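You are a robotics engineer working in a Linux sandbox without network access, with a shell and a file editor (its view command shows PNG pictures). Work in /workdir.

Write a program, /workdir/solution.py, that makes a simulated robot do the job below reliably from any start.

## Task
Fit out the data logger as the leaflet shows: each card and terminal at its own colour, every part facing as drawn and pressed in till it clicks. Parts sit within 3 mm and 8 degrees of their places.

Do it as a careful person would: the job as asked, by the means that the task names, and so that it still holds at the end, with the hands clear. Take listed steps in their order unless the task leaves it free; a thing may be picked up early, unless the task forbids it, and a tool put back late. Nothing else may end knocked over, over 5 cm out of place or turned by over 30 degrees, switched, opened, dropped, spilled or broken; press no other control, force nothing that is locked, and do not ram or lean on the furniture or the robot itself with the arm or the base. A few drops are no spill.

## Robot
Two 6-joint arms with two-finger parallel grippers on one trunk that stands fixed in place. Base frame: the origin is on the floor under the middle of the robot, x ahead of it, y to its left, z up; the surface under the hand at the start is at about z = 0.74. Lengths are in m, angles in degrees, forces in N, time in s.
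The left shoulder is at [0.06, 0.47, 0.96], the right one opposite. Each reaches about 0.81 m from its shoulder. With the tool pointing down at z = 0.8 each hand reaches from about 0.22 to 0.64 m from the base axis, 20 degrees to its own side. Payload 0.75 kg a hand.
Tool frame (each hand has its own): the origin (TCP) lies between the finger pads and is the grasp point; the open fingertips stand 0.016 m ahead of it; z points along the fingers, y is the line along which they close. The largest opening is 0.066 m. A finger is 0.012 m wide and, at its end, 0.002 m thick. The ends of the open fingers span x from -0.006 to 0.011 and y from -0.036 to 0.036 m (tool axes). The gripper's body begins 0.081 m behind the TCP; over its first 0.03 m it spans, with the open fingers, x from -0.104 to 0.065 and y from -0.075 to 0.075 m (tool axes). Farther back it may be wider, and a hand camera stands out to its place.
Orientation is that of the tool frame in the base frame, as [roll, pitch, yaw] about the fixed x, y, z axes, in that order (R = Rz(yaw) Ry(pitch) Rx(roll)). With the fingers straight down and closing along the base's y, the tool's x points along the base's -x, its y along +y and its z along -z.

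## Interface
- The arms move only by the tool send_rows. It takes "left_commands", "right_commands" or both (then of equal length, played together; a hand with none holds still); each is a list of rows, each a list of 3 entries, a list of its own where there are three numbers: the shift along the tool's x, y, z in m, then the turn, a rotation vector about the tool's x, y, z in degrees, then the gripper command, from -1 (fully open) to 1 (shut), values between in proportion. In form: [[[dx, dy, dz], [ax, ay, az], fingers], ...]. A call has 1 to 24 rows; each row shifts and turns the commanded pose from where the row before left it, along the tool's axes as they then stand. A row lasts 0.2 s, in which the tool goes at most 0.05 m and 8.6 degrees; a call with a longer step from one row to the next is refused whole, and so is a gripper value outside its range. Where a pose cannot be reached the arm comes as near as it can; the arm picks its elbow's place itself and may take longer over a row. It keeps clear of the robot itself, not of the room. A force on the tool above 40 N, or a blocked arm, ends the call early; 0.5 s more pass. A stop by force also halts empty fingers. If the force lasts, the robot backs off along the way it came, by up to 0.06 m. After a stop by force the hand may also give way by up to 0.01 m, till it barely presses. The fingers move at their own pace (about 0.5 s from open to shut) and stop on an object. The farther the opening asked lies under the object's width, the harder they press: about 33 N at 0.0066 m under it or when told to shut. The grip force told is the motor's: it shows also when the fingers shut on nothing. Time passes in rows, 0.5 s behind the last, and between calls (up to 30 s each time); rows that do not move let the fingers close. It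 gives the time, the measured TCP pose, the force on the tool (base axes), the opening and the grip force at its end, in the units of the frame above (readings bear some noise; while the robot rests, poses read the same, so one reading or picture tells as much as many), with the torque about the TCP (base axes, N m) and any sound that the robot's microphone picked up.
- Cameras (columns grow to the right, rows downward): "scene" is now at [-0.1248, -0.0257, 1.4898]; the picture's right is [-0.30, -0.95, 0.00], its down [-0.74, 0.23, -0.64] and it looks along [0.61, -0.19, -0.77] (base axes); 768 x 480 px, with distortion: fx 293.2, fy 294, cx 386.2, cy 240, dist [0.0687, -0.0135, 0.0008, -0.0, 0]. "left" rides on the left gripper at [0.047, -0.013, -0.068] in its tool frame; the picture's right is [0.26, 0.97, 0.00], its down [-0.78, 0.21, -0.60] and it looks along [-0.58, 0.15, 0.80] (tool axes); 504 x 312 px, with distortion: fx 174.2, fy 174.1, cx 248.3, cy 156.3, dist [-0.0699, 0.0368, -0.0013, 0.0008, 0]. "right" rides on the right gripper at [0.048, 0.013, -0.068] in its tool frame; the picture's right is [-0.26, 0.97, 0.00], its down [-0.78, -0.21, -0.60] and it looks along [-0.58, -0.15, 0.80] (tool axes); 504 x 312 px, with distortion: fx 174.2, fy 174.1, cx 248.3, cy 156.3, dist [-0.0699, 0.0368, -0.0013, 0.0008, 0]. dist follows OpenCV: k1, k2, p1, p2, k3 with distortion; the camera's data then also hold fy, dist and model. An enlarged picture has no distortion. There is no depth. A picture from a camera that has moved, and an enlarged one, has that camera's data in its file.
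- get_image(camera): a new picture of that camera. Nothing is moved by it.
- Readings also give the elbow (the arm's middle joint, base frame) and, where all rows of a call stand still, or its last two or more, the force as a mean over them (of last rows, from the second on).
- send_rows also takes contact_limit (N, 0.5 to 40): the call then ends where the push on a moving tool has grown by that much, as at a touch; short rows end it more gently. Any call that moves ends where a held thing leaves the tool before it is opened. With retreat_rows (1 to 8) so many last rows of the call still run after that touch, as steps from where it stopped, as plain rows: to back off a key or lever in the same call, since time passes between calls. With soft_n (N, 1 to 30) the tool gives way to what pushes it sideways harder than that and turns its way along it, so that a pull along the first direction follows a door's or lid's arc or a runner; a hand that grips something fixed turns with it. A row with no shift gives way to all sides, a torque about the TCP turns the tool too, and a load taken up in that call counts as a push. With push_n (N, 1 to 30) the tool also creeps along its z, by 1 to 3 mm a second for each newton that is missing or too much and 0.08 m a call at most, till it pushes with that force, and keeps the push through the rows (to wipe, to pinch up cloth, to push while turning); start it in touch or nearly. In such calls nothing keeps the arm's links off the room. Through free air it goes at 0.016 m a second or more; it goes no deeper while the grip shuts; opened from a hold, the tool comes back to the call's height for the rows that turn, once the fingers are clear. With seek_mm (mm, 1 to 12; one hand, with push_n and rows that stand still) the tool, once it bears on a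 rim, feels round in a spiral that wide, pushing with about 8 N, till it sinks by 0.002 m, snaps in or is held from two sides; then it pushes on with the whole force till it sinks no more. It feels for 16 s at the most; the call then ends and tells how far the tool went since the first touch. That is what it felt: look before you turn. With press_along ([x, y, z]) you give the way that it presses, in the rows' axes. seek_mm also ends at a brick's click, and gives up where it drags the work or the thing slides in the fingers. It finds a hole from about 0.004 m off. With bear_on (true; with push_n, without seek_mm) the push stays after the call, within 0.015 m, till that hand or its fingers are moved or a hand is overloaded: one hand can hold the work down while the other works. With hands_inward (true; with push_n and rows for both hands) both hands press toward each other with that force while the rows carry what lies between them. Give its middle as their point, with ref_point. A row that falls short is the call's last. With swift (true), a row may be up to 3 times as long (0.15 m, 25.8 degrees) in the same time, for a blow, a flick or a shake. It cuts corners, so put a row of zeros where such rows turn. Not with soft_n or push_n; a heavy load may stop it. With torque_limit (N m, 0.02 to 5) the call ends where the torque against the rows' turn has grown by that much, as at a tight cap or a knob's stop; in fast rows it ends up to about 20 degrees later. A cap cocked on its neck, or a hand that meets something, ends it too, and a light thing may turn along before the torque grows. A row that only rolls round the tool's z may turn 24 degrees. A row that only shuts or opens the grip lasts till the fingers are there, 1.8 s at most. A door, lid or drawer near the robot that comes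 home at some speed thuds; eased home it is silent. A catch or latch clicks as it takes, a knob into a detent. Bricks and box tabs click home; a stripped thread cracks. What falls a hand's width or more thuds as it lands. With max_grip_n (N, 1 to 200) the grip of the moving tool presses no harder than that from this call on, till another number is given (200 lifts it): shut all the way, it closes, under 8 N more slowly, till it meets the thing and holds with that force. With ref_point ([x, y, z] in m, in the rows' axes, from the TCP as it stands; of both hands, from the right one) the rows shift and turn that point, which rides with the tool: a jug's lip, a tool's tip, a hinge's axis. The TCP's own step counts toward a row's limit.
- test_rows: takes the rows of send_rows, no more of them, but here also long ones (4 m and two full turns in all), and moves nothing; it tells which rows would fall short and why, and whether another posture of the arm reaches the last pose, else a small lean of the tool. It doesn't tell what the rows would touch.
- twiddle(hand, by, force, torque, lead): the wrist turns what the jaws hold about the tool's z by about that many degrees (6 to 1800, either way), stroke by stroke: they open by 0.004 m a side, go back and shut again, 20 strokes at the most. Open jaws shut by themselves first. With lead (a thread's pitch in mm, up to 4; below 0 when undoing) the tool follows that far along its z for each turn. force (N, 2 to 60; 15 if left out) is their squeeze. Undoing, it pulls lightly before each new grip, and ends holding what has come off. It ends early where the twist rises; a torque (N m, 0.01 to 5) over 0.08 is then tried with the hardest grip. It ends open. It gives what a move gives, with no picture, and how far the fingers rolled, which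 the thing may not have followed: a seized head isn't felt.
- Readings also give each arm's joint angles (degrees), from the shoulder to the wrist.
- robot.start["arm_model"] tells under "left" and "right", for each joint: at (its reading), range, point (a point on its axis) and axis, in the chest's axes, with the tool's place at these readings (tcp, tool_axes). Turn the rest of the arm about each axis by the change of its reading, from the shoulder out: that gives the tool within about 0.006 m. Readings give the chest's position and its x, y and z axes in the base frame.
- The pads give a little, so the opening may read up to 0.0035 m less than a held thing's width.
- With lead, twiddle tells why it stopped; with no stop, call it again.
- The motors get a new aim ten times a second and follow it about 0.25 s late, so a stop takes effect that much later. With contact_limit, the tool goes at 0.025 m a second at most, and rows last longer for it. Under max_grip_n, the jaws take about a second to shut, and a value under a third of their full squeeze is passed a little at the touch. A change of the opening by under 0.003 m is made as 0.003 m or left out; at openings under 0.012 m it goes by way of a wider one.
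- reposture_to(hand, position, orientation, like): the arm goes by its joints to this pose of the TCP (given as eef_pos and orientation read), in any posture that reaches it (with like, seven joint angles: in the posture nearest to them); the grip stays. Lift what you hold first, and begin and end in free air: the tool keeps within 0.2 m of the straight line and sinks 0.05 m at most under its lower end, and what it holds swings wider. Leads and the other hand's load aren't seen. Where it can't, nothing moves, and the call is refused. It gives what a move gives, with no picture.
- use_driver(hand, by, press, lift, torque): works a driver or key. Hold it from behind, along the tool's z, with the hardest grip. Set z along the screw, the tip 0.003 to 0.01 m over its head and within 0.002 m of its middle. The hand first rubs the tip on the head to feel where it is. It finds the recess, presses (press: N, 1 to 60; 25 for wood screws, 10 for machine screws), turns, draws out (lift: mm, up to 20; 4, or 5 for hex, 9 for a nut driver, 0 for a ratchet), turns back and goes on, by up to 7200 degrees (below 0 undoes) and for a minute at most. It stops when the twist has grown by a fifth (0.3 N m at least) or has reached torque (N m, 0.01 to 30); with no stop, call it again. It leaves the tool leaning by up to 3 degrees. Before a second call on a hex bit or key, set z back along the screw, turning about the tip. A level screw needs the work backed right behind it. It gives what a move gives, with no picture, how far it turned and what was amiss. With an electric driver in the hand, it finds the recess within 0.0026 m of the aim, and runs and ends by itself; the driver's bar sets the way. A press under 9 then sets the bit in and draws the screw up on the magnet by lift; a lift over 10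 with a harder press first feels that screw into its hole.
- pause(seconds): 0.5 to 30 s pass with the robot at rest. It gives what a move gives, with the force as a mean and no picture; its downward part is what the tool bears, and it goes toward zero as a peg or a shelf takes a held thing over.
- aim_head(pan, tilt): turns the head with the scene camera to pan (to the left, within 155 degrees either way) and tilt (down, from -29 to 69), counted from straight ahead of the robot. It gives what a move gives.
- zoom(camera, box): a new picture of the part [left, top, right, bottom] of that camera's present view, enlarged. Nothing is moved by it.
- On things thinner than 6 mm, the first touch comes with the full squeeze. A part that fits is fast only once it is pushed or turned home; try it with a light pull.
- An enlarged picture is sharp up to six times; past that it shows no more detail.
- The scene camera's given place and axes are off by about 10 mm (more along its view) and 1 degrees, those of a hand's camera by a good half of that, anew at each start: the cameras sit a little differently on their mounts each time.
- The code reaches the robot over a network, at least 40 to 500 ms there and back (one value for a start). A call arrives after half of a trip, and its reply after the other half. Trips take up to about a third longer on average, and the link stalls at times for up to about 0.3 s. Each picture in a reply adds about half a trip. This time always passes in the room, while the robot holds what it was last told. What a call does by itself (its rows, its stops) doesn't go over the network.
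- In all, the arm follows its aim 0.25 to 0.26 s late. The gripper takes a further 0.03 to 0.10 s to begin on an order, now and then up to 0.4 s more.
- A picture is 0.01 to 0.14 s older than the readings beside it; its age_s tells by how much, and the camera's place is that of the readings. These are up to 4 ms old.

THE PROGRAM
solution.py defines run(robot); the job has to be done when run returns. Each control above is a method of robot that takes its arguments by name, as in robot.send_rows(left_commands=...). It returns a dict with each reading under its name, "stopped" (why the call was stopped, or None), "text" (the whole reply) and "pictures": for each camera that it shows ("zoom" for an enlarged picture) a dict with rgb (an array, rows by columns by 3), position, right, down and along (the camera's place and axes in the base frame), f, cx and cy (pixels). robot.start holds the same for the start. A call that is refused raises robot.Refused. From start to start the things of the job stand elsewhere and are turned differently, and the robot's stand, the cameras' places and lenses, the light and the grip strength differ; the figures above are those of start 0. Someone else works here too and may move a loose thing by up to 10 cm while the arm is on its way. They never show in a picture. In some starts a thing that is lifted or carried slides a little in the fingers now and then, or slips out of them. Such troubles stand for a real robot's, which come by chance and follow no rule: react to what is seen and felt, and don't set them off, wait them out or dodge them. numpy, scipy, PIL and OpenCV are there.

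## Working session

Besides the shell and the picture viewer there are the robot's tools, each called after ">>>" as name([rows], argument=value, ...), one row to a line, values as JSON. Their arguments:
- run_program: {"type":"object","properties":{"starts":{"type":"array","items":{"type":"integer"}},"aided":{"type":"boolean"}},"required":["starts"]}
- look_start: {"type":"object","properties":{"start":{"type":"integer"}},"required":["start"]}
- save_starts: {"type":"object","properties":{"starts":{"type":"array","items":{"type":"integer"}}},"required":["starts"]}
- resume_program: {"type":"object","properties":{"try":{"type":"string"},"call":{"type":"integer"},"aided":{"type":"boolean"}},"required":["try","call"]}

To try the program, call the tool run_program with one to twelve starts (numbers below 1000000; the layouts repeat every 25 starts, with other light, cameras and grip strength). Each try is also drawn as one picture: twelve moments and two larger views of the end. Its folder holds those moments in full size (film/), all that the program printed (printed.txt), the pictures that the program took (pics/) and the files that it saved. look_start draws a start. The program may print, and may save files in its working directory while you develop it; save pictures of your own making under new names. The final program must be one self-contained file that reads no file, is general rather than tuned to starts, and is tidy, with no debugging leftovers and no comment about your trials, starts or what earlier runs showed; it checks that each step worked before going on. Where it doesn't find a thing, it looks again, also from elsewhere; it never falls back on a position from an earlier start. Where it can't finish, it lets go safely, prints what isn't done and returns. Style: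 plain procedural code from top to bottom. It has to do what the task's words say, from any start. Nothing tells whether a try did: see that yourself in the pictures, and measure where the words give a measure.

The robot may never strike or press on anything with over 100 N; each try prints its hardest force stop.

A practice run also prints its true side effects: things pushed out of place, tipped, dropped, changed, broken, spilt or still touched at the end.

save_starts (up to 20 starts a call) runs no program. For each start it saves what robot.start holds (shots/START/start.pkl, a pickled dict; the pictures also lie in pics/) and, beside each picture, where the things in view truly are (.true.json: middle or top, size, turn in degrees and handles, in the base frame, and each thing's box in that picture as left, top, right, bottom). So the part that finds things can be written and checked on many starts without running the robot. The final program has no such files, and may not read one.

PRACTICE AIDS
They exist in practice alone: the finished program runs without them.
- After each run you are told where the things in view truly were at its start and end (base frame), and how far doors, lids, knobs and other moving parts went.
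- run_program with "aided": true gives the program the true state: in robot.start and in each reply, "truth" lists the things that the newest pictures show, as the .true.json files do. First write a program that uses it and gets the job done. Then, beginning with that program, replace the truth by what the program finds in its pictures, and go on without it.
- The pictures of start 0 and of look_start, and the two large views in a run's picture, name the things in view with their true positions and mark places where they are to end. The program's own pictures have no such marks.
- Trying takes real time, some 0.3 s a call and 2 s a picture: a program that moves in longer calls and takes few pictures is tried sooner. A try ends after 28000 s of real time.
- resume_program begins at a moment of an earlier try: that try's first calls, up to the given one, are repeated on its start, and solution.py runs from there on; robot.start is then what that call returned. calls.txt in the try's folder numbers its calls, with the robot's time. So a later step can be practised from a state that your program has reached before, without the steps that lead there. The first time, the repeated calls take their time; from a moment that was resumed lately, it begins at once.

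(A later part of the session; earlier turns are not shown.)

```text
truly, at the start (base frame, m): power card middle [0.543, 0.187, 0.785], turned -90.0 degrees; processor card middle [0.543, 0.267, 0.785], turned -90.0 degrees; input card middle [0.543, 0.147, 0.785], turned -90.0 degrees; memory card middle [0.543, 0.227, 0.785], turned -90.0 degrees; card retainer middle [0.598, -0.186, 0.753], turned 77.0 degrees; radio module middle [0.627, -0.303, 0.758], turned -90.0 degrees; two way terminal middle [0.337, -0.169, 0.746], turned 172.0 degrees; three way terminal middle [0.418, -0.098, 0.754], turned -142.0 degrees; four way terminal middle [0.342, -0.258, 0.746], turned -122.0 degrees; logger chassis middle [0.543, 0.005, 0.793], turned -90.0 degrees; logger assembly jig middle [0.535, 0.005, 0.755], turned -90.0 degrees; red work t-shirt middle [0.527, -0.462, 0.784], its own corners (two of the hem, then the upper outer ends) [[0.433, -0.47, 0.743], [0.537, -0.444, 0.742], [0.446, -0.587, 0.752], [0.459, -0.403, 0.741]], the middle of its top edge [0.636, -0.494, 0.744], 12% lying open
truly, at the end (base frame, m): power card middle [0.564, 0.066, 0.807], turned -90.0 degrees; processor card middle [0.564, 0.038, 0.807], turned -90.0 degrees; input card middle [0.564, 0.01, 0.807], turned -90.0 degrees; memory card middle [0.564, -0.018, 0.807], turned -90.0 degrees; card retainer middle [0.588, 0.024, 0.836], turned 90.0 degrees; radio module middle [0.572, -0.072, 0.795], turned -90.0 degrees; two way terminal middle [0.494, 0.066, 0.782], turned -90.0 degrees; three way terminal middle [0.494, 0.022, 0.782], turned -90.0 degrees; four way terminal middle [0.494, -0.03, 0.782], turned -90.0 degrees; red work t-shirt middle [0.527, -0.462, 0.784],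 its own corners (two of the hem, then the upper outer ends) [[0.433, -0.47, 0.743], [0.537, -0.444, 0.742], [0.446, -0.587, 0.752], [0.459, -0.403, 0.741]], the middle of its top edge [0.636, -0.494, 0.744], 12% lying open
                                                                                                                                                                                                                                                                                                                                                                                                                                                                                                                                                                                                                                                                                                                                                                                                                                                                                                                                                                                                                                                                                                                                                                                                                                                                                                                                                                                                                                                                                                                                                                                                                                                                                                                                                                                                                                                                                                                                                                                                                                                                                                                                                                                                                                                                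                                                                                                                                                                                                                                                                                       .
cpu 169 pictures 165 calls 960 not done []

start 72: the program ran to its end; ended at 1494 s after 1041 calls; force stops 0; side effects: none; picture: runs/053_start72/film.png
truly, at the start (base frame, m): power card middle [0.543, 0.187, 0.785], turned -90.0 degrees; processor card middle [0.543, 0.267, 0.785], turned -90.0 degrees; input card middle [0.543, 0.147, 0.785], turned -90.0 degrees; memory card middle [0.543, 0.227, 0.785], turned -90.0 degrees; card retainer middle [0.557, -0.222, 0.753], turned -117.0 degrees; radio module middle [0.66, -0.1, 0.76], turned -75.0 degrees; two way terminal middle [0.451, -0.17, 0.754], turned -170.0 degrees; three way terminal middle [0.417, -0.126, 0.754], turned 35.0 degrees; four way terminal middle [0.422, -0.291, 0.754], turned -101.0 degrees; red work t-shirt middle [0.527, -0.462, 0.784], its own corners (two of the hem, then the upper outer ends) [[0.433, -0.47, 0.743], [0.537, -0.444, 0.742], [0.446, -0.587, 0.752], [0.459, -0.403, 0.741]], the middle of its top edge [0.636, -0.494, 0.744], 12% lying open; logger chassis middle [0.543, 0.005, 0.793], turned -90.0 degrees; logger assembly jig middle [0.535, 0.005, 0.755], turned -90.0 degrees
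truly, at the end (base frame, m): power card middle [0.564, 0.066, 0.807], turned -90.0 degrees; processor card middle [0.564, 0.038, 0.807], turned -90.0 degrees; input card middle [0.564, 0.01, 0.807], turned -90.0 degrees; memory card middle [0.564, -0.018, 0.807], turned -90.0 degrees; card retainer middle [0.588, 0.024, 0.836], turned -90.0 degrees; radio module middle [0.572, -0.072, 0.795], turned -90.0 degrees; two way terminal middle [0.494, 0.066, 0.782], turned -90.0 degrees; three way terminal middle [0.494, 0.022, 0.782], turned -90.0 degrees; four way terminal middle [0.494, -0.03, 0.782], turned -90.0 degrees; red work t-shirt middle [0.527, -0.462, 0.784], its own corners (two of the hem, then the upper outer ends) [[0.433, -0.47, 0.743], [0.537, -0.444, 0.742], [0.446, -0.587, 0.752], [0.459, -0.403, 0.741]], the middle of its top edge [0.636, -0.494, 0.744], 12% lying open
                                                                                                                                                                                                                                                                                                                                                                                                                                                                                                                                                                                                                                                                                                                                                                                                                                                                                                                                                                                                                                                                                                                                                                                                                                                                                                                                                                                                                                                                                                                                                       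                                                                                                                                                                                                                                                                                                                                                                                                                                                                                                                                                                                                                                                                                                                                                                                                                                                                                                                                                                                               .
cpu 177 pictures 167 calls 1041 not done []

start 73: the program ran to its end; ended at 1555 s after 1205 calls; force stops 0; side effects: none; picture: runs/053_start73/film.png
truly, at the start (base frame, m): power card middle [0.543, 0.187, 0.785], turned -90.0 degrees; processor card middle [0.543, 0.267, 0.785], turned -90.0 degrees; input card middle [0.543, 0.147, 0.785], turned -90.0 degrees; memory card middle [0.543, 0.227, 0.785], turned -90.0 degrees; card retainer middle [0.618, -0.268, 0.753], turned -65.0 degrees; radio module middle [0.446, 0.135, 0.76], turned 174.0 degrees; two way terminal middle [0.449, -0.212, 0.754], turned -57.0 degrees; three way terminal middle [0.416, -0.128, 0.754], turned -33.0 degrees; four way terminal middle [0.495, -0.274, 0.754], turned 16.0 degrees; logger chassis middle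 [0.543, 0.005, 0.793], turned -90.0 degrees; logger assembly jig middle [0.535, 0.005, 0.755], turned -90.0 degrees; red work t-shirt middle [0.527, -0.462, 0.784], its own corners (two of the hem, then the upper outer ends) [[0.433, -0.47, 0.743], [0.537, -0.444, 0.742], [0.446, -0.587, 0.752], [0.459, -0.403, 0.741]], the middle of its top edge [0.636, -0.494, 0.744], 12% lying open
truly, at the end (base frame, m): power card middle [0.565, 0.066, 0.808], turned -89.0 degrees; processor card middle [0.564, 0.038, 0.807], turned -91.0 degrees; input card middle [0.564, 0.01, 0.807], turned -91.0 degrees; memory card middle [0.565, -0.018, 0.807], turned -90.0 degrees; card retainer middle [0.589, 0.024, 0.836], turned -90.0 degrees; radio module middle [0.573, -0.072, 0.795], turned -90.0 degrees; two way terminal middle [0.318, -0.048, 0.751], turned 179.0 degrees; three way terminal middle [0.495, 0.022, 0.782], turned -90.0 degrees; four way terminal middle [0.495, -0.03, 0.782], turned -90.0 degrees; red work t-shirt middle [0.527, -0.462, 0.784], its own corners (two of the hem, then the upper outer ends) [[0.433, -0.47, 0.743], [0.537, -0.444, 0.742], [0.446, -0.587, 0.752], [0.459, -0.403, 0.741]], the middle of its top edge [0.636, -0.494, 0.744], 12% lying open
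                                                                                                                                                                                                                                                                                                                                                                                                                                                                                                                                                                                                                                                                                                                                                                                                                                                                                                                                                                                                                                                                                                                                                                                                                                                                                                                                                                                                                                                                                                                                                                                                                                                                                                                                                                                                                                                                                                                                                                                                                                                                                                                                                                                                                                                                                                                                                                                                                                                                                                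                                    .
cpu 239 pictures 250 calls 1205 not done ['two way terminal']

start 74: the program ran to its end; ended at 1417 s after 1178 calls; force stops 0; side effects: none; picture: runs/053_start74/film.png
truly, at the start (base frame, m): power card middle [0.543, 0.137, 0.785], turned -90.0 degrees; processor card middle [0.543, 0.217, 0.785], turned -90.0 degrees; input card middle [0.543, 0.097, 0.785], turned -90.0 degrees; memory card middle [0.543, 0.177, 0.785], turned -90.0 degrees; card retainer middle [0.638, -0.298, 0.753], turned -96.0 degrees; radio module middle [0.566, -0.27, 0.76], turned 164.0 degrees; two way terminal middle [0.417, -0.241, 0.754], turned 99.0 degrees; three way terminal middle [0.432, -0.159, 0.754], turned 173.0 degrees; four way terminal middle [0.448, -0.327, 0.754], turned -123.0 degrees; logger chassis middle [0.543, -0.045, 0.793], turned -90.0 degrees; logger assembly jig middle [0.535, -0.045, 0.755], turned -90.0 degrees; red work t-shirt middle [0.527, -0.512, 0.784], its own corners (two of the hem, then the upper outer ends) [[0.433, -0.52, 0.743], [0.537, -0.494, 0.742], [0.446, -0.637, 0.752], [0.459, -0.453, 0.741]], the middle of its top edge [0.636, -0.544, 0.744], 12% lying open
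truly, at the end (base frame, m): power card middle [0.564, 0.018, 0.807], turned -90.0 degrees; processor card middle [0.565, -0.01, 0.808], turned -90.0 degrees; input card middle [0.565, -0.037, 0.807], turned -90.0 degrees; memory card middle [0.565, -0.066, 0.807], turned -90.0 degrees; card retainer middle [0.589, -0.024, 0.836], turned -90.0 degrees; radio module middle [0.573, -0.12, 0.795], turned -90.0 degrees; two way terminal middle [0.495, 0.018, 0.782], turned -90.0 degrees; three way terminal middle [0.495, -0.026, 0.782], turned -90.0 degrees; four way terminal middle [0.495, -0.078, 0.782], turned -90.0 degrees; red work t-shirt middle [0.527, -0.512, 0.784], its own corners (two of the hem, then the upper outer ends) [[0.433, -0.52, 0.743], [0.537, -0.494, 0.742], [0.446, -0.637, 0.752], [0.459, -0.453, 0.741]], the middle of its top edge [0.636, -0.544, 0.744], 12% lying open
                                                                                                                                                                                                                                                                                                                                                                                                                                                                                                                                                                                                                                                                                                                                                                                                                                                                                                                                                                                                                                                                                                                                                                                                                                                                                                                                                                                                                                                                                                                                                   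                                                                                                                                                                                                                                                                                                                                                                                                                                                                                                                                                                                                                                                                                                                                                                                                                                                                                                                                                                                                   .
cpu 165 pictures 201 calls 1178 not done []

start 75: the program ran to its end; ended at 2215 s after 1655 calls; force stops 0; side effects: none; picture: runs/053_start75/film.png
truly, at the start (base frame, m): power card middle [0.543, 0.137, 0.785], turned -90.0 degrees; processor card middle [0.543, 0.217, 0.785], turned -90.0 degrees; input card middle [0.543, 0.097, 0.785], turned -90.0 degrees; memory card middle [0.543, 0.177, 0.785], turned -90.0 degrees; card retainer middle [0.563, -0.31, 0.753], turned -121.0 degrees; radio module middle [0.524, -0.189, 0.76], turned 52.0 degrees; two way terminal middle [0.266, -0.13, 0.746], turned -87.0 degrees; three way terminal middle [0.428, -0.148, 0.754], turned 142.0 degrees; four way terminal middle [0.443, -0.279, 0.754], turned 50.0 degrees; red work t-shirt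 middle [0.527, -0.512, 0.784], its own corners (two of the hem, then the upper outer ends) [[0.433, -0.52, 0.743], [0.537, -0.494, 0.742], [0.446, -0.637, 0.752], [0.459, -0.453, 0.741]], the middle of its top edge [0.636, -0.544, 0.744], 12% lying open; logger chassis middle [0.543, -0.045, 0.793], turned -90.0 degrees; logger assembly jig middle [0.535, -0.045, 0.755], turned -90.0 degrees
truly, at the end (base frame, m): power card middle [0.565, 0.016, 0.807], turned -90.0 degrees; processor card middle [0.565, -0.012, 0.807], turned -90.0 degrees; input card middle [0.565, -0.04, 0.808], turned -90.0 degrees; memory card middle [0.565, -0.068, 0.808], turned -90.0 degrees; card retainer middle [0.589, -0.025, 0.836], turned 90.0 degrees; radio module middle [0.573, -0.121, 0.795], turned -90.0 degrees; two way terminal middle [0.179, -0.144, 0.746], turned -81.0 degrees; three way terminal middle [0.495, -0.027, 0.782], turned -90.0 degrees; four way terminal middle [0.495, -0.079, 0.782], turned -90.0 degrees; red work t-shirt middle [0.527, -0.512, 0.784], its own corners (two of the hem, then the upper outer ends) [[0.433, -0.52, 0.743], [0.537, -0.494, 0.742], [0.446, -0.637, 0.752], [0.459, -0.453, 0.741]], the middle of its top edge [0.636, -0.544, 0.744], 12% lying open
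                                                                                                                                                                                                                                                                                                                                                                                                                                                                                                                                                                                                                                                                                                                                                                                                                                                                                                                                                                                                                                                                                                                                                                                                                                                                                                                                                                                                                                                                                                                                                                                                                                                                                                                                                                                                                                                                                                                                                                                                                                                                                                                                                                                                                                                                                                                                                                                                                                                                                                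                                    .
cpu 627 pictures 490 calls 1655 not done ['two way terminal']

start 76: the program ran to its end; ended at 1678 s after 1148 calls; force stops 0; side effects: none; picture: runs/053_start76/film.png
truly, at the start (base frame, m): power card middle [0.543, 0.187, 0.785], turned -90.0 degrees; processor card middle [0.543, 0.267, 0.785], turned -90.0 degrees; input card middle [0.543, 0.147, 0.785], turned -90.0 degrees; memory card middle [0.543, 0.227, 0.785], turned -90.0 degrees; card retainer middle [0.652, -0.186, 0.753], turned -77.0 degrees; radio module middle [0.645, -0.318, 0.752], turned -79.0 degrees; two way terminal middle [0.435, -0.209, 0.754], turned -17.0 degrees; three way terminal middle [0.455, -0.064, 0.754], turned -84.0 degrees; four way terminal middle [0.438, -0.272, 0.754], turned 99.0 degrees; logger chassis middle [0.543, 0.005, 0.793], turned -90.0 degrees; logger assembly jig middle [0.535, 0.005, 0.755], turned -90.0 degrees
truly, at the end (base frame, m): power card middle [0.564, 0.066, 0.807], turned -89.0 degrees; processor card middle [0.564, 0.037, 0.807], turned -90.0 degrees; input card middle [0.564, 0.009, 0.807], turned -90.0 degrees; memory card middle [0.564, -0.018, 0.807], turned -90.0 degrees; card retainer middle [0.588, 0.024, 0.836], turned -90.0 degrees; radio module middle [0.572, -0.072, 0.795], turned -91.0 degrees; two way terminal middle [0.494, 0.066, 0.782], turned -90.0 degrees; three way terminal middle [0.494, 0.022, 0.782], turned -90.0 degrees; four way terminal middle [0.494, -0.03, 0.782], turned -90.0 degrees; red work t-shirt middle [0.527, -0.462, 0.784], its own corners (two of the hem, then the upper outer ends) [[0.433, -0.47, 0.743], [0.537, -0.444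, 0.742], [0.446, -0.587, 0.752], [0.459, -0.403, 0.741]], the middle of its top edge [0.636, -0.494, 0.744], 12% lying open
                                                                                                                                                                                                                                                                                                                                                                                                                                                                                                                                                                                                                                                                                                                                                                                                                                                                                                                                                                                                                                                                                                                                                                                                                                                                                                                                                                                                                                                                                                                                                                                                                                                                                                                                                                                                                                                                                                                                                                                                                                                                                                                                                                                                                                                                                                                                                                   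                                                                                                                                                                                   .
cpu 215 pictures 194 calls 1148 not done []

start 170: the program ran to its end; ended at 2195 s after 1408 calls; force stops 0; side effects: none; picture: runs/053_start170/film.png
truly, at the start (base frame, m): power card middle [0.543, 0.187, 0.785], turned -90.0 degrees; processor card middle [0.543, 0.267, 0.785], turned -90.0 degrees; input card middle [0.543, 0.147, 0.785], turned -90.0 degrees; memory card middle [0.543, 0.227, 0.785], turned -90.0 degrees; card retainer middle [0.657, -0.15, 0.752], turned 100.0 degrees; radio module middle [0.544, -0.279, 0.76], turned -42.0 degrees; two way terminal middle [0.307, -0.077, 0.746], turned -13.0 degrees; three way terminal middle [0.364, -0.116, 0.746], turned 131.0 degrees; four way terminal middle [0.416, -0.245, 0.754], turned 23.0 degrees; logger chassis middle [0.543, 0.005, 0.793], turned -90.0 degrees; logger assembly jig middle [0.535, 0.005, 0.755], turned -90.0 degrees
truly, at the end (base frame, m): power card middle [0.563, 0.067, 0.807], turned -90.0 degrees; processor card middle [0.563, 0.039, 0.807], turned -90.0 degrees; input card middle [0.564, 0.01, 0.807], turned -90.0 degrees; memory card middle [0.564, -0.017, 0.807], turned -90.0 degrees; card retainer middle [0.588, 0.025, 0.836], turned 90.0 degrees; radio module middle [0.572, -0.071, 0.795], turned -90.0 degrees; two way terminal middle [0.494, 0.067, 0.782], turned -90.0 degrees; three way terminal middle [0.494, 0.023, 0.782], turned -90.0 degrees; four way terminal middle [0.494, -0.029, 0.782], turned -90.0 degrees; red work t-shirt middle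 [0.527, -0.462, 0.784], its own corners (two of the hem, then the upper outer ends) [[0.433, -0.47, 0.743], [0.537, -0.444, 0.742], [0.446, -0.587, 0.752], [0.459, -0.403, 0.741]], the middle of its top edge [0.636, -0.494, 0.744], 12% lying open
                                                                                                                                                                                                                                                                                                                                                                                                                                                                                                                                                                                                                                                                                                                                                                                                                                                                                                                                                                                                                                                                                                                                                                                                                                                                                                                                                                                                                                                                                                                                                                                                                                                                                                                                                                                                                                                                                                                                                                                                                                                                                                                                                                                                                                        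                                                                                                                                                                                                                                                                                                              .
cpu 249 pictures 231 calls 1408 not done []
```

```bash
cd /workdir; ls runs | tail -20; cat dev/br.sh; wc -l src/*.py; tail -80 runs/053_start73/printed.txt
```

```text
050_start62
050_start63
050_start64
050_start70
050_start80
050_start95
051_start62
052_start145
053_start170
053_start65
053_start66
053_start67
053_start68
053_start69
053_start71
053_start72
053_start73
053_start74
053_start75
053_start76
#!/bin/bash
cut -c1-150 /workdir/runs/$1/printed.txt | grep -vE '^ *(\[[0-9]+\])? +(sink|feel|slide)|travel|bearings|  held|glid|misfit|chassis alone|scores|twins|^ *\.?$|tips'
   153 src/a_shapes.py
   139 src/b_things.py
   199 src/c_vision.py
   310 src/d_arms.py
    68 src/dbg.py
   191 src/e_see.py
   231 src/e_seek.py
   313 src/f_plan.py
   403 src/g_job.py
    18 src/t0.py
    59 src/t1.py
    55 src/t2.py
    40 src/t3.py
    51 src/t4.py
    49 src/x1.py
     6 src/x2.py
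    19 src/x3.py
  2304 total
  gripped 28.8 of 30.0
  glid 30 [ 0.2  0.7 30.8] [ 0.3 -0.2  0.1] 90.0
 [546]  held [-0.8  0.1 -0.1  0.4  0.  -0.3] 0.72
 [547]  held [-0.9  0.   0.1  1.   0.   0. ] 0.74
  travel right [ 52.  52.  53. -21.  61.  58.] lift [ 0.  0. -5.  0.] short 0.5
 [548]  bearings right [ 0.9 -0.6  2.   0.3  0.9  0. ] 0.52 prior [3.3 3.9 4.1 0.7 0.7 0.7]
  chassis alone [ 0.   0.  -0.6  0.1 -0.5  0.1]
 [549]  held [ 0.2  0.  -0.   0.2 -0.   0. ] 0.67
 [550]  held [ 0.2 -0.  -0.1  0.6 -0.1  0.3] 0.68
  misfit [ 2.  37.4] [-0.2 -0.5 -0.1]
    sink [ 2. 13.] [-1.   1.7 13. ] [-0.3 -0.2 -0.1] [-1.3 -2.3  1.3] [-0.2 -0.4 -0.5 -0.  -0.  -0.1]
    sink [1.  4.8] [-0.9  0.4  4.9] [-0.4  0.3 -0. ] [-3.  -3.9  2. ] [-0.2 -0.4 -0.6 -0.2  0.1  0.1]
    sink [ 1.4 -0.2] [-1. -1.  0.] [-0.7  0.6 -0.1] [-4.4 -5.1  1.4] [-0.2 -0.5 -0.4 -0.3 -0.4  0.3]
    sink [ 1.8 -1.8] [-1.2 -1.2 -1.6] [-0.8  0.6 -0.1] [-5.2 -5.7  1.4] [-0.2 -0.6 -0.5 -0.2 -0.6  0.3]
 [551]  bearings right [-0.7 -0.2  0.7 -0.1  0.4 -0.1] 0.51 prior [0.6 0.7 0.8 0.3 0.3 0.2]
  chassis alone [ 0.3  0.2 -0.6 -0.  -0.8 -0. ]
 [552]  held [ 0.   0.  -0.   0.1  0.2  0. ] 0.66
 [553]  held [ 0.  -0.   0.   0.5  0.3  0.3] 0.66
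  misfit [ 1.7 14.8] [-0.7  1.3 -0.1]
    sink [2.7 5.3] [2.3 1.  5.3] [ 0.   0.5 -0.7] [-1.  -1.9  1.9] [-0.  -0.5 -0.3 -0.1 -0.2 -0.3]
    sink [1.6 1.7] [ 1.3 -0.8  1.9] [-0.4  0.8 -0.5] [-3.8 -5.2  1.4] [ 0.1 -0.4 -0.5 -0.3  0.1 -0.1]
    sink [1.2 0.7] [ 1.  -0.5  0.9] [-0.5  0.8 -0.4] [-4.1 -5.5  1.3] [ 0.2 -0.5 -0.4 -0.4  0.  -0.1]
    sink [ 0.7 -0.5] [-0.2 -0.6 -0.2] [-0.9  0.7 -0.2] [2.  1.4 2.1] [ 0.1 -0.5 -0.6 -0.2  0.1 -0.1]
    feel [1.3 2.2] [-0.6 -1.1  2.5] [-1.   0.8 -0.1] [-4.3 -5.6  1. ] [ 0.1 -0.4 -0.8 -0.2 -0.1  0.1]
    feel [0.7 0.1] [-0.7  0.1  0.5] [-1.1  0.8 -0. ] [-4.5 -6.   1.7] [ 0.  -0.6 -0.3 -0.2 -0.6  0.3]
 [554]  bearings right [-0.5 -0.1  0.8  0.   0.6  0. ] 0.51 prior [0.7 0.7 0.8 0.3 0.3 0.2]
  chassis alone [ 0.8  0.3 -0.7 -0.  -0.6 -0. ]
 [555]  held [-0.1 -0.   0.1  0.1 -0.3  0. ] 0.67
 [556]  held [-0.2 -0.1  0.2  0.5 -0.6  0.3] 0.66
  misfit [0.7 5.1] [-1.2  0.4 -0.1]
    sink [0.6 1.6] [-0.6 -0.   1.9] [-0.9  0.3 -0.1] [4.  6.3 1. ] [-0.1 -1.2 -0.2  0.2 -0.1 -0.1]
    sink [0.5 1.5] [-0.2  0.4  1.7] [-0.6  0.4 -0.1] [4.3 4.8 3.9] [-0.1 -1.2  0.1  0.  -0.4  0.1]
    sink [0.6 1.6] [-0.2  0.5  1.8] [-0.5  0.4 -0.1] [0.9 2.5 3.2] [-0.1 -1.1  0.3 -0.1 -0.7  0.2]
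    sink [0.6 1.4] [-0.1  0.6  1.5] [-0.2 -0.   0.2] [0.3 2.3 5.9] [-0.2 -0.7 -0.5  0.2  0.1  0.2]
  sunk to [0.6 1.4] [0.3 2.3 5.9]
    slide 0.0 [-0.   0.   0.3] [0. 0. 0.] [-5.4 -7.   4. ]
    slide 3.4 [ 0.  -0.   0.1] [-0.1  0.  -0. ] [-0.4 -1.   7.3]
    slide 6.1 [ 0.1  0.2 -0.1] [-0.1 -0.   0.1] [ 0.7  2.1 12.7]
    slide 8.9 [ 0.   0.2 -0.1] [-0.1 -0.1  0.2] [-2.8 -3.5 12.5]
  heard snap
    slide 11.9 [-0.1 -0.1 -1.1] [-0.2 -0.   0. ] [ 0.5  1.9 18. ]
  slid -1.1 of -9.4 effort 13.6 [ 0.5  1.9 18. ] [-0.1 -0.1]
  glid 35 [ 0.2 -0.5 34.8] [ 0.  -0.1 -0.1] 53.0
  travel right [  0. -22. 117.  -1.  85.  -1.] lift [-5.  0.  0.  0.] short 0.7
== two way terminal
-- call 1143 cpu 205
 [557] [558]  scores two way terminal [0.08 0.06 0.26 0.28]
  scores two way terminal [0.04 0.07 0.2  0.05 0.24 0.08]
  travel right [36. 36. 56. -1. 88.  4.] lift [0. 0. 0. 0.] short 0.0
 [578]  bearings right [ 0.4 -0.7 -1.6  0.2  0.5  0.2] 0.61 prior [3.3 3.3 3.8 0.8 0.8 0.8]
 [579]  scores two way terminal [0.1 0.  0.  0.  0. ]
  scores two way terminal [0.   0.   0.   0.   0.16 0.   0.  ]
  travel right [ -0. -22. 117.  -0.  85.  -2.] lift [0. 0. 0. 0.] short 0.0
  travel left [35. 35. 58.  0. 87.  6.] lift [0. 0. 0. 0.] short 0.0
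 [603]  bearings left [-0.4 -1.2  1.7 -0.9  0.6 -0.5] 0.54 prior [3.8 3.7 4.2 0.9 0.9 0.9]
 [604]  scores two way terminal [0.2  0.14 0.12 0.23 0.13 0.16]
  scores two way terminal [0.2  0.25 0.19 0.2  0.06 0.07 0.34 0.08]
  travel left [ -5. -24. 120.   1.  85.  -4.] lift [0. 0. 0. 0.] short 0.0
  travel right [49. 30. 66. -0. 84.  2.] lift [0. 0. 0. 0.] short 0.0
 [645]  bearings right [-1.   0.5  1.8 -0.2  0.1 -0.2] 0.55 prior [3.4 3.4 3.8 0.9 0.8 0.8]
  chassis alone [ 0.1  0.5 -0.5 -0.2 -0.2  0.1]
 [646]  scores two way terminal [0.31 0.29 0.1  0.1  0.13 0.21 0.14]
  scores two way terminal [0.22 0.31 0.24 0.23 0.22 0.24 0.28 0.28]
  travel right [  0. -22. 117.  -1.  85.  -2.] lift [0. 0. 0. 0.] short 0.0
  travel right [ 26.  -0. 109.  -1.  71.  -6.] lift [0. 0. 0. 0.] short 0.0
  travel right [  0. -22. 117.  -1.  85.  -2.] lift [0. 0. 0. 0.] short 0.0
  travel left [ 24.  -1. 111.   1.  70.  -5.] lift [0. 0. 0. 0.] short 0.0
 [695]  bearings left [-1.   0.  -1.5 -0.1 -0.4  0. ] 0.51 prior [3.7 2.9 3.5 0.7 0.8 0.8]
  travel left [ -5. -24. 120.   1.  84.  -4.] lift [0. 0. 0. 0.] short 0.0
  travel left [67. 31. 65.  1. 84.  8.] lift [0. 0. 0. 0.] short 0.0
 [696]  bearings left [-2.3 -0.5 -0.6  0.1 -0.2 -0.3] 0.71 prior [3.5 3.3 3.7 0.8 0.8 0.7]
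 [697]  scores two way terminal [0.14 0.13 0.2  0.14 0.07]
  scores two way terminal [0.11 0.15 0.07 0.14 0.18 0.12 0.  ]
  travel left [ -5. -24. 120.   1.  84.  -4.] lift [0. 0. 0. 0.] short 0.0
  travel right [68. 34. 60. -1. 87.  6.] lift [0. 0. 0. 0.] short 0.0
 [721]  bearings right [-0.9  1.2 -2.   0.4 -0.3 -0.1] 0.65 prior [3.8 3.5 4.2 0.9 0.9 0.9]
  travel right [  0. -22. 117.  -1.  85.  -1.] lift [0. 0. 0. 0.] short 0.0
Not done: two way terminal
                                                                                                                                                                                                                                                                                                                                                                                                                                                                                                                                                                                                                                                                                                                                                                                                                                                                                                                                                                                                                                                                                                                                                                                                                                                                                                                                                                                                                                                                                                                                                                                                                                                                                                                                                                                                                                                                                                                                                                                                                  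                                                                                                                                                                                                                                                                                                                                                                                                                                                                                                                                                                                  .
cpu 239 pictures 250 calls 1205 not done ['two way terminal']
```

```bash
cd /workdir; dev/br.sh 053_start73 | cut -c1-220 | head -200
```

```text
  mount left [-1.7 -5.4 -0.8] [0.89 0.89 0.89]
  mount right [ 3.3  0.8 -5. ] [0.92 0.92 0.92]
 [0] [1]  chassis [564.9 -13.6 762.3] [-0.7 -0.6 -0.6] 0.64
  found memory card 0.65 [558.2 214.9 795.9] [ 0. -0. -1.] True inf
  found two way terminal 0.76 [ 463.6 -223.6  754.1] [ 27. -88.  26.] False 12.7
  found power card 0.76 [557.6 174.7 796. ] [-0. -0. -1.] True inf
  found three way terminal 0.72 [ 431.2 -139.2  754.3] [109. -33. 108.] False 0.0
  found input card 0.71 [556.7 134.6 796.7] [ 0. -0. -1.] True inf
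  found radio module 0.65 [451.6 126.1 760.3] [-64.  77. -77.] False inf
  found processor card 0.74 [558.5 254.8 795.8] [-0. -0. -1.] True inf
  found card retainer 0.72 [ 631.6 -281.3  753.5] [-0. -0. 24.] False inf
  found four way terminal 0.68 [ 508.8 -286.3  754.1] [ 80. -61.  81.] False 8.3
== memory card
-- call 30 cpu 55
  found memory card 0.65 [558.5 214.9 795.7] [ 0. -0. -1.] True inf
  plan memory card 6.2 2.0 (0, 0) home
  hidden [0.   0.   0.81] [False False False]
 [75]  seen [-1.5 -0.1  2.4  0.2  0.4  0.1] [0.74] 0.76
  at grip [0.4 0.3 0.4] [0.3 0.6 1. ]
  gripped 13.0 of 14
  slid 28.5 of 27.7 effort 0 [ 2.1 -3.3 -4.3] [ 0.6 -0.1]
  sunk to [1.6 6.5] [-6.3  4.7  8.5]
  heard snap
  slid -6.0 of -14.8 effort 4.3 [-4.   5.9  7.4] [-0.8  0.3]
== input card
-- call 115 cpu 60
  found input card 0.71 [556.1 134.4 797.2] [ 0. -0. -1.] True inf
  plan input card 4.3 1.7 (0, 0) home
  hidden [0.   0.   0.61] [False False False]
 [92]  seen [ 0.4  0.6  0.  -0.1  0.4 -0. ] [0.74] 0.72
  at grip [ 0.1 -0.4  0. ] [0.1 0.1 0.2]
  gripped 13.0 of 14
  slid 28.7 of 27.7 effort 0 [ 2.7 -2.3 -4.4] [0.5 0.6]
  sunk to [ 1.4 19.7] [-8.8 10.4  4.6]
  heard snap
  slid -18.9 of -27.5 effort 5.4 [-2.9  2.   9.9] [-0.1  1.2]
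== processor card
-- call 201 cpu 64
  found processor card 0.75 [558.9 254.7 795.7] [ 0. -0. -1.] True inf
  plan processor card 4.2 1.7 (0, 0) home
  hidden [0.   0.   0.61] [False False False]
 [109]  seen [-0.5 -0.2  2.3 -0.1  0.3  0. ] [0.73] 0.73
  at grip [-0.4 -0.3 -0.7] [0.5 0.9 0.3]
  gripped 13.0 of 14
  slid 28.2 of 27.7 effort 0 [ 1.6 -1.  -4.1] [0.3 0.7]
  slid 14.2 of 6.8 effort 0 [ 3.  -3.5 -2. ] [ 1.2 -1.9]
  slid 11.3 of 6.6 effort 0 [ 2.1 -2.3 -2.8] [ 2.1 -2.6]
  sunk to [ 1.4 12.6] [-8.1  8.1  4.9]
  heard snap
  slid -12.1 of -20.3 effort 14.3 [-5.2  4.7 15.1] [-0.2  0.6]
== power card
-- call 368 cpu 74
  found power card 0.75 [557.9 174.2 796.4] [-0. -0. -1.] True inf
  plan power card 4.0 1.6 (0, 0) home
  hidden [0.   0.   0.53] [False False False]
 [146]  seen [-0.7  0.4  0.6  0.3  0.2  0.2] [0.75] 0.76
  at grip [ 0.7 -0.3  0.4] [ 0.3  0.6 -0. ]
  gripped 13.0 of 14
  slid 27.6 of 27.7 effort 0 [ 0.3  0.4 -4.5] [0.  0.7]
  sunk to [0.4 6.4] [-3.6  1.8  5.9]
  heard snap
  slid -5.1 of -14.7 effort 8.4 [-1.9  1.1  8. ] [-0.7  0.4]
== card retainer
-- call 451 cpu 78
  found card retainer 0.73 [ 632.3 -281.9  753.4] [ 0. -0. 25.] False inf
  drag? cost 1.8
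  plan card retainer 15.4 1.8 (0, -10) [320.   0. 740.]
  hidden [0.  0.  0.5] [False False False]
 [161]  seen [-0.  -2.8 -0.7  0.1 -1.  -0.2] [0.86] 0.71
  at grip [-0.8  0.1 -2.2] [-0.6  1.9  0. ]
  gripped 13.2 of 14
  down [ 1.5 -0.9] [-0.6 -2.8  8.4]
-- call 496 cpu 82
  found card retainer 0.78 [318.8  -1.4 745.6] [-0. -1. -0.] False inf
  drag? cost 0.0
  plan card retainer 9.3 3.2 (0, 0) home
  hidden [0.05 0.   0.  ] [False False False]
 [171]  seen [-0.6  2.2  0.6  1.   4.1  0.5] [0.65] 0.63
  at grip [-0.2 -0.6 -0.7] [ 0.   0.2 -0.6]
  gripped 13.4 of 14
    swing [1.1 0.9] [0.3 0.9 2.3] [-1.   1.1 -0.3] [13.6 -5.5 -4.3] [ 0.  -2.8  0.1  0.4 -0.4  0.1]
    swing [1.  2.8] [0.2 0.8 3.6] [-0.6  0.5 -0.3] [11.  -3.1 -1. ] [ 0.  -2.  -0.9  0.3  0.1  0.3]
    swing [1.2 4.1] [0.7 0.8 4.3] [-0.   0.4 -0.1] [ 7.6 -2.5 -0.1] [ 0.  -2.  -0.2  0.8 -0.5 -0.4]
    swing [1.5 1. ] [0.5 1.3 1.7] [-0.6 -0.1  0.1] [-11.4   5.5   0.2] [ 0.1 -0.4 -1.   0.2  0.2  0.1]
    swing [1.3 0.9] [-0.3  1.1  0.9] [ 0.  -0.1 -0.2] [-3.   2.1  0. ] [ 0.  -0.8 -0.6  0.5 -0.1  0.1]
    swing [0.5 3. ] [0.1 0.3 3.1] [-0.1 -0.  -0.2] [-10.6   5.3   0.4] [ 0.1 -0.9 -0.3  0.5 -0.2  0.2]
  sunk to [0.9 0.6] [-4.5  3.2  2. ]
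  slid -7.6 of -8.6 effort 17.1 [ 8.1 -3.2 23.4] [-0.3  0.6]
-- call 585 cpu 89
  found card retainer 0.76 [606.4  10.7 835.9] [ 1. -0. -0.] True inf
  touched left [ 0.8 -0.1  3.8] [ 0.56 -0.32 -0.77]
  heard snap
  slid -1.1 of -10.8 effort 7.6 [-0.2 -0.3  9. ] [ 0.3 -0.3]
== radio module
-- call 607 cpu 90
  found radio module 0.68 [452.6 125.6 760.2] [-64.  77. -77.] False inf
  plan radio module 7.9 0.0 (0, 0) [314.  10. 752.]
  hidden [0.   0.   0.13] [False False False]
 [201]  seen [-7.3  0.2 -3.6 -1.  -0.6 10.1] [0.17] 0.02
-- call 617 cpu 98
  found radio module 0.7 [474.9 208.9 760. ] [-64.  77. -77.] False inf
  plan radio module 7.9 0.0 (0, 0) [310.   6. 752.]
  hidden [0. 0. 0.] [False False False]
 [215]  seen [-3.7  1.4 -1.  -0.5 -0.1 -0.1] [0.66] 0.7
  at grip [-0.8  0.6 -1.6] [ 1.4  2.2 -0.2]
  gripped 35.0 of 36.0
  down [ 0.6 -0.8] [-2.4  4.8  4.6]
-- call 684 cpu 112
  found radio module 0.7 [323.1  -1.6 752. ] [-53.  91. -90.] False inf
  plan radio module 2.9 0.7 (0, 0) home
  hidden [0. 0. 0.] [False False False]
 [223]  seen [ 2.7  3.4 -0.7  1.1 -0.5 -0.8] [0.72] 0.76
  at grip [-0.6 -0.5  0.2] [-0.3  0.4  0.1]
  gripped 35.0 of 36.0
  sunk to [0.9 2.5] [ 1.5 -2.2  6.6]
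  heard snap
  slid -1.3 of -10.5 effort 13.3 [ 0.5 -0.9 16.2] [-0.1 -0.1]
== two way terminal
-- call 739 cpu 116
  found two way terminal 0.76 [ 464.2 -223.9  754.5] [ 27. -88.  26.] False 25.8
  plan two way terminal 9.8 3.5 (0, 10) [330. -60. 740.]
  hidden [0. 0. 0.] [False False False]
 [240] [241] [242] [243] [244]  seen [-0.4  1.1 -0.1 -1.4  1.  -0.9] [0.65 0.69 0.46 0.41 0.53] 0.74
  at grip [0.8 0.1 0.6] [0.  0.4 0.2]
  gripped 14.1 of 15.0
  refused right [  29.   19.  124.  126.   13. -125.] [ 37.  23. 122. 119.  24. -47.] it found no way there; nothing moved
  down [2.1 1.9] [-2.8 -3.8 13.2]
-- call 783 cpu 122
  found two way terminal 0.48 [495.6  52.2 782.3] [ 37. -15. -78.] False 1.4
 [296] [297] [298] [299] [300]  seen [ 7.9  2.5  3.9 -0.9  2.3  8.9] [0.19 0.28 0.27 0.24 0.3 ] 0.12
-- call 796 cpu 134
  found two way terminal 0.44 [495.8  52.1 782.1] [ 37. -15. -78.] False 3.9
 [342] [343] [344] [345] [346]  seen [ 7.   7.2  1.5 -6.1  3.1 -4.4] [0.23 0.31 0.27 0.31 0.31] 0.31
-- call 809 cpu 146
== three way terminal
-- call 867 cpu 180
  found three way terminal 0.72 [ 432.1 -139.7  754.5] [109. -34. 108.] False 0.0
 [478] [479] [480] [481] [482]  seen [-1.5  2.1 -1.1 -0.4 -1.1 -1.6] [0.48 0.72 0.71 0.39 0.38] 0.73
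  plan three way terminal 8.3 1.1 (0, 0) [330. -60. 740.]
  hidden [0.   0.   0.98] [False False False]
 [484]  seen [-1.1 -2.4 -0.7  1.  -0.4  0.3] [0.71] 0.72
  at grip [-0.  -0.3  0.3] [ 0.7 -1.1 -0.6]
  gripped 21.3 of 22.5
  down [ 2.2 25. ] [-2.2 -3.3  8.6]
  down [0.3 2.5] [-2.7 -5.1  5.6]
-- call 923 cpu 186
  found three way terminal 0.64 [319.    0.4 751.7] [ -0.  -0. -60.] False 33.7
  plan three way terminal 1.2 0.5 (0, 0) home
  hidden [0. 0. 0.] [False False False]
 [497]  seen [ 1.   1.2  0.5  0.1 -0.2  0.6] [0.67] 0.49
  at grip [ 0.6  0.3 -0.1] [ 0.7  0.1 -0.1]
  gripped 21.3 of 22.5
  sunk to [0.9 2. ] [-8.3  9.   8.2]
  heard snap
  slid -1.3 of -10.0 effort 13.3 [-2.1  2.1 17.4] [-0.3  0.5]
== four way terminal
-- call 992 cpu 191
 [510]  jig moved [ 1.2 -1.   0.   0.   0.   0. ] 0.61
  found four way terminal 0.68 [ 509.6 -286.9  754.3] [ 80. -61.  81.] False 15.5
  plan four way terminal 13.0 0.0 (0, 0) [310.  -6. 746.]
  hidden [0.   0.   0.02] [False False False]
 [514] [515] [516] [517] [518]  seen [-1.5  0.4  1.1  0.5  1.7  0.6] [0.64 0.6  0.45 0.45 0.42] 0.53
  at grip [-0.7 -0.5 -0.7] [-0.3  0.7  0.1]
  gripped 29.0 of 30.0
  down [0.8 2.5] [-2.8 -5.2  5.7]
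-- call 1032 cpu 196
  found four way terminal 0.77 [320.7   0.3 746.4] [-111.  -29. -112.] False 17.2
  plan four way terminal 7.9 1.2 (0, 0) [320.   0. 740.]
  hidden [0. 0. 0.] [False False False]
 [529] [530] [531] [532] [533]  seen [-3.4 -3.6  4.  -1.9  0.9  0.8] [0.58 0.66 0.58 0.41 0.39] 0.69
  at grip [ 0.3 -0.2  0.7] [ 0.1 -0.   0.2]
  gripped 29.3 of 30.0
  down [1.4 2.6] [-0.3  1.5  5.4]
-- call 1073 cpu 200
  found four way terminal 0.78 [318.9  -1.1 751.6] [-1.  0. 91.] False 33.1
  plan four way terminal 0.8 0.2 (0, 0) home
  hidden [0. 0. 0.] [False False False]
 [544]  seen [-0.8 -0.3  2.   1.6  0.7  0.3] [0.68] 0.54
  at grip [ 0.5 -0.2 -1.4] [-1.4  0.9  0.5]
  gripped 28.8 of 30.0
  sunk to [0.6 1.4] [0.3 2.3 5.9]
  heard snap
  slid -1.1 of -9.4 effort 13.6 [ 0.5  1.9 18. ] [-0.1 -0.1]
== two way terminal
-- call 1143 cpu 205
Not done: two way terminal
cpu 239 pictures 250 calls 1205 not done ['two way terminal']
```

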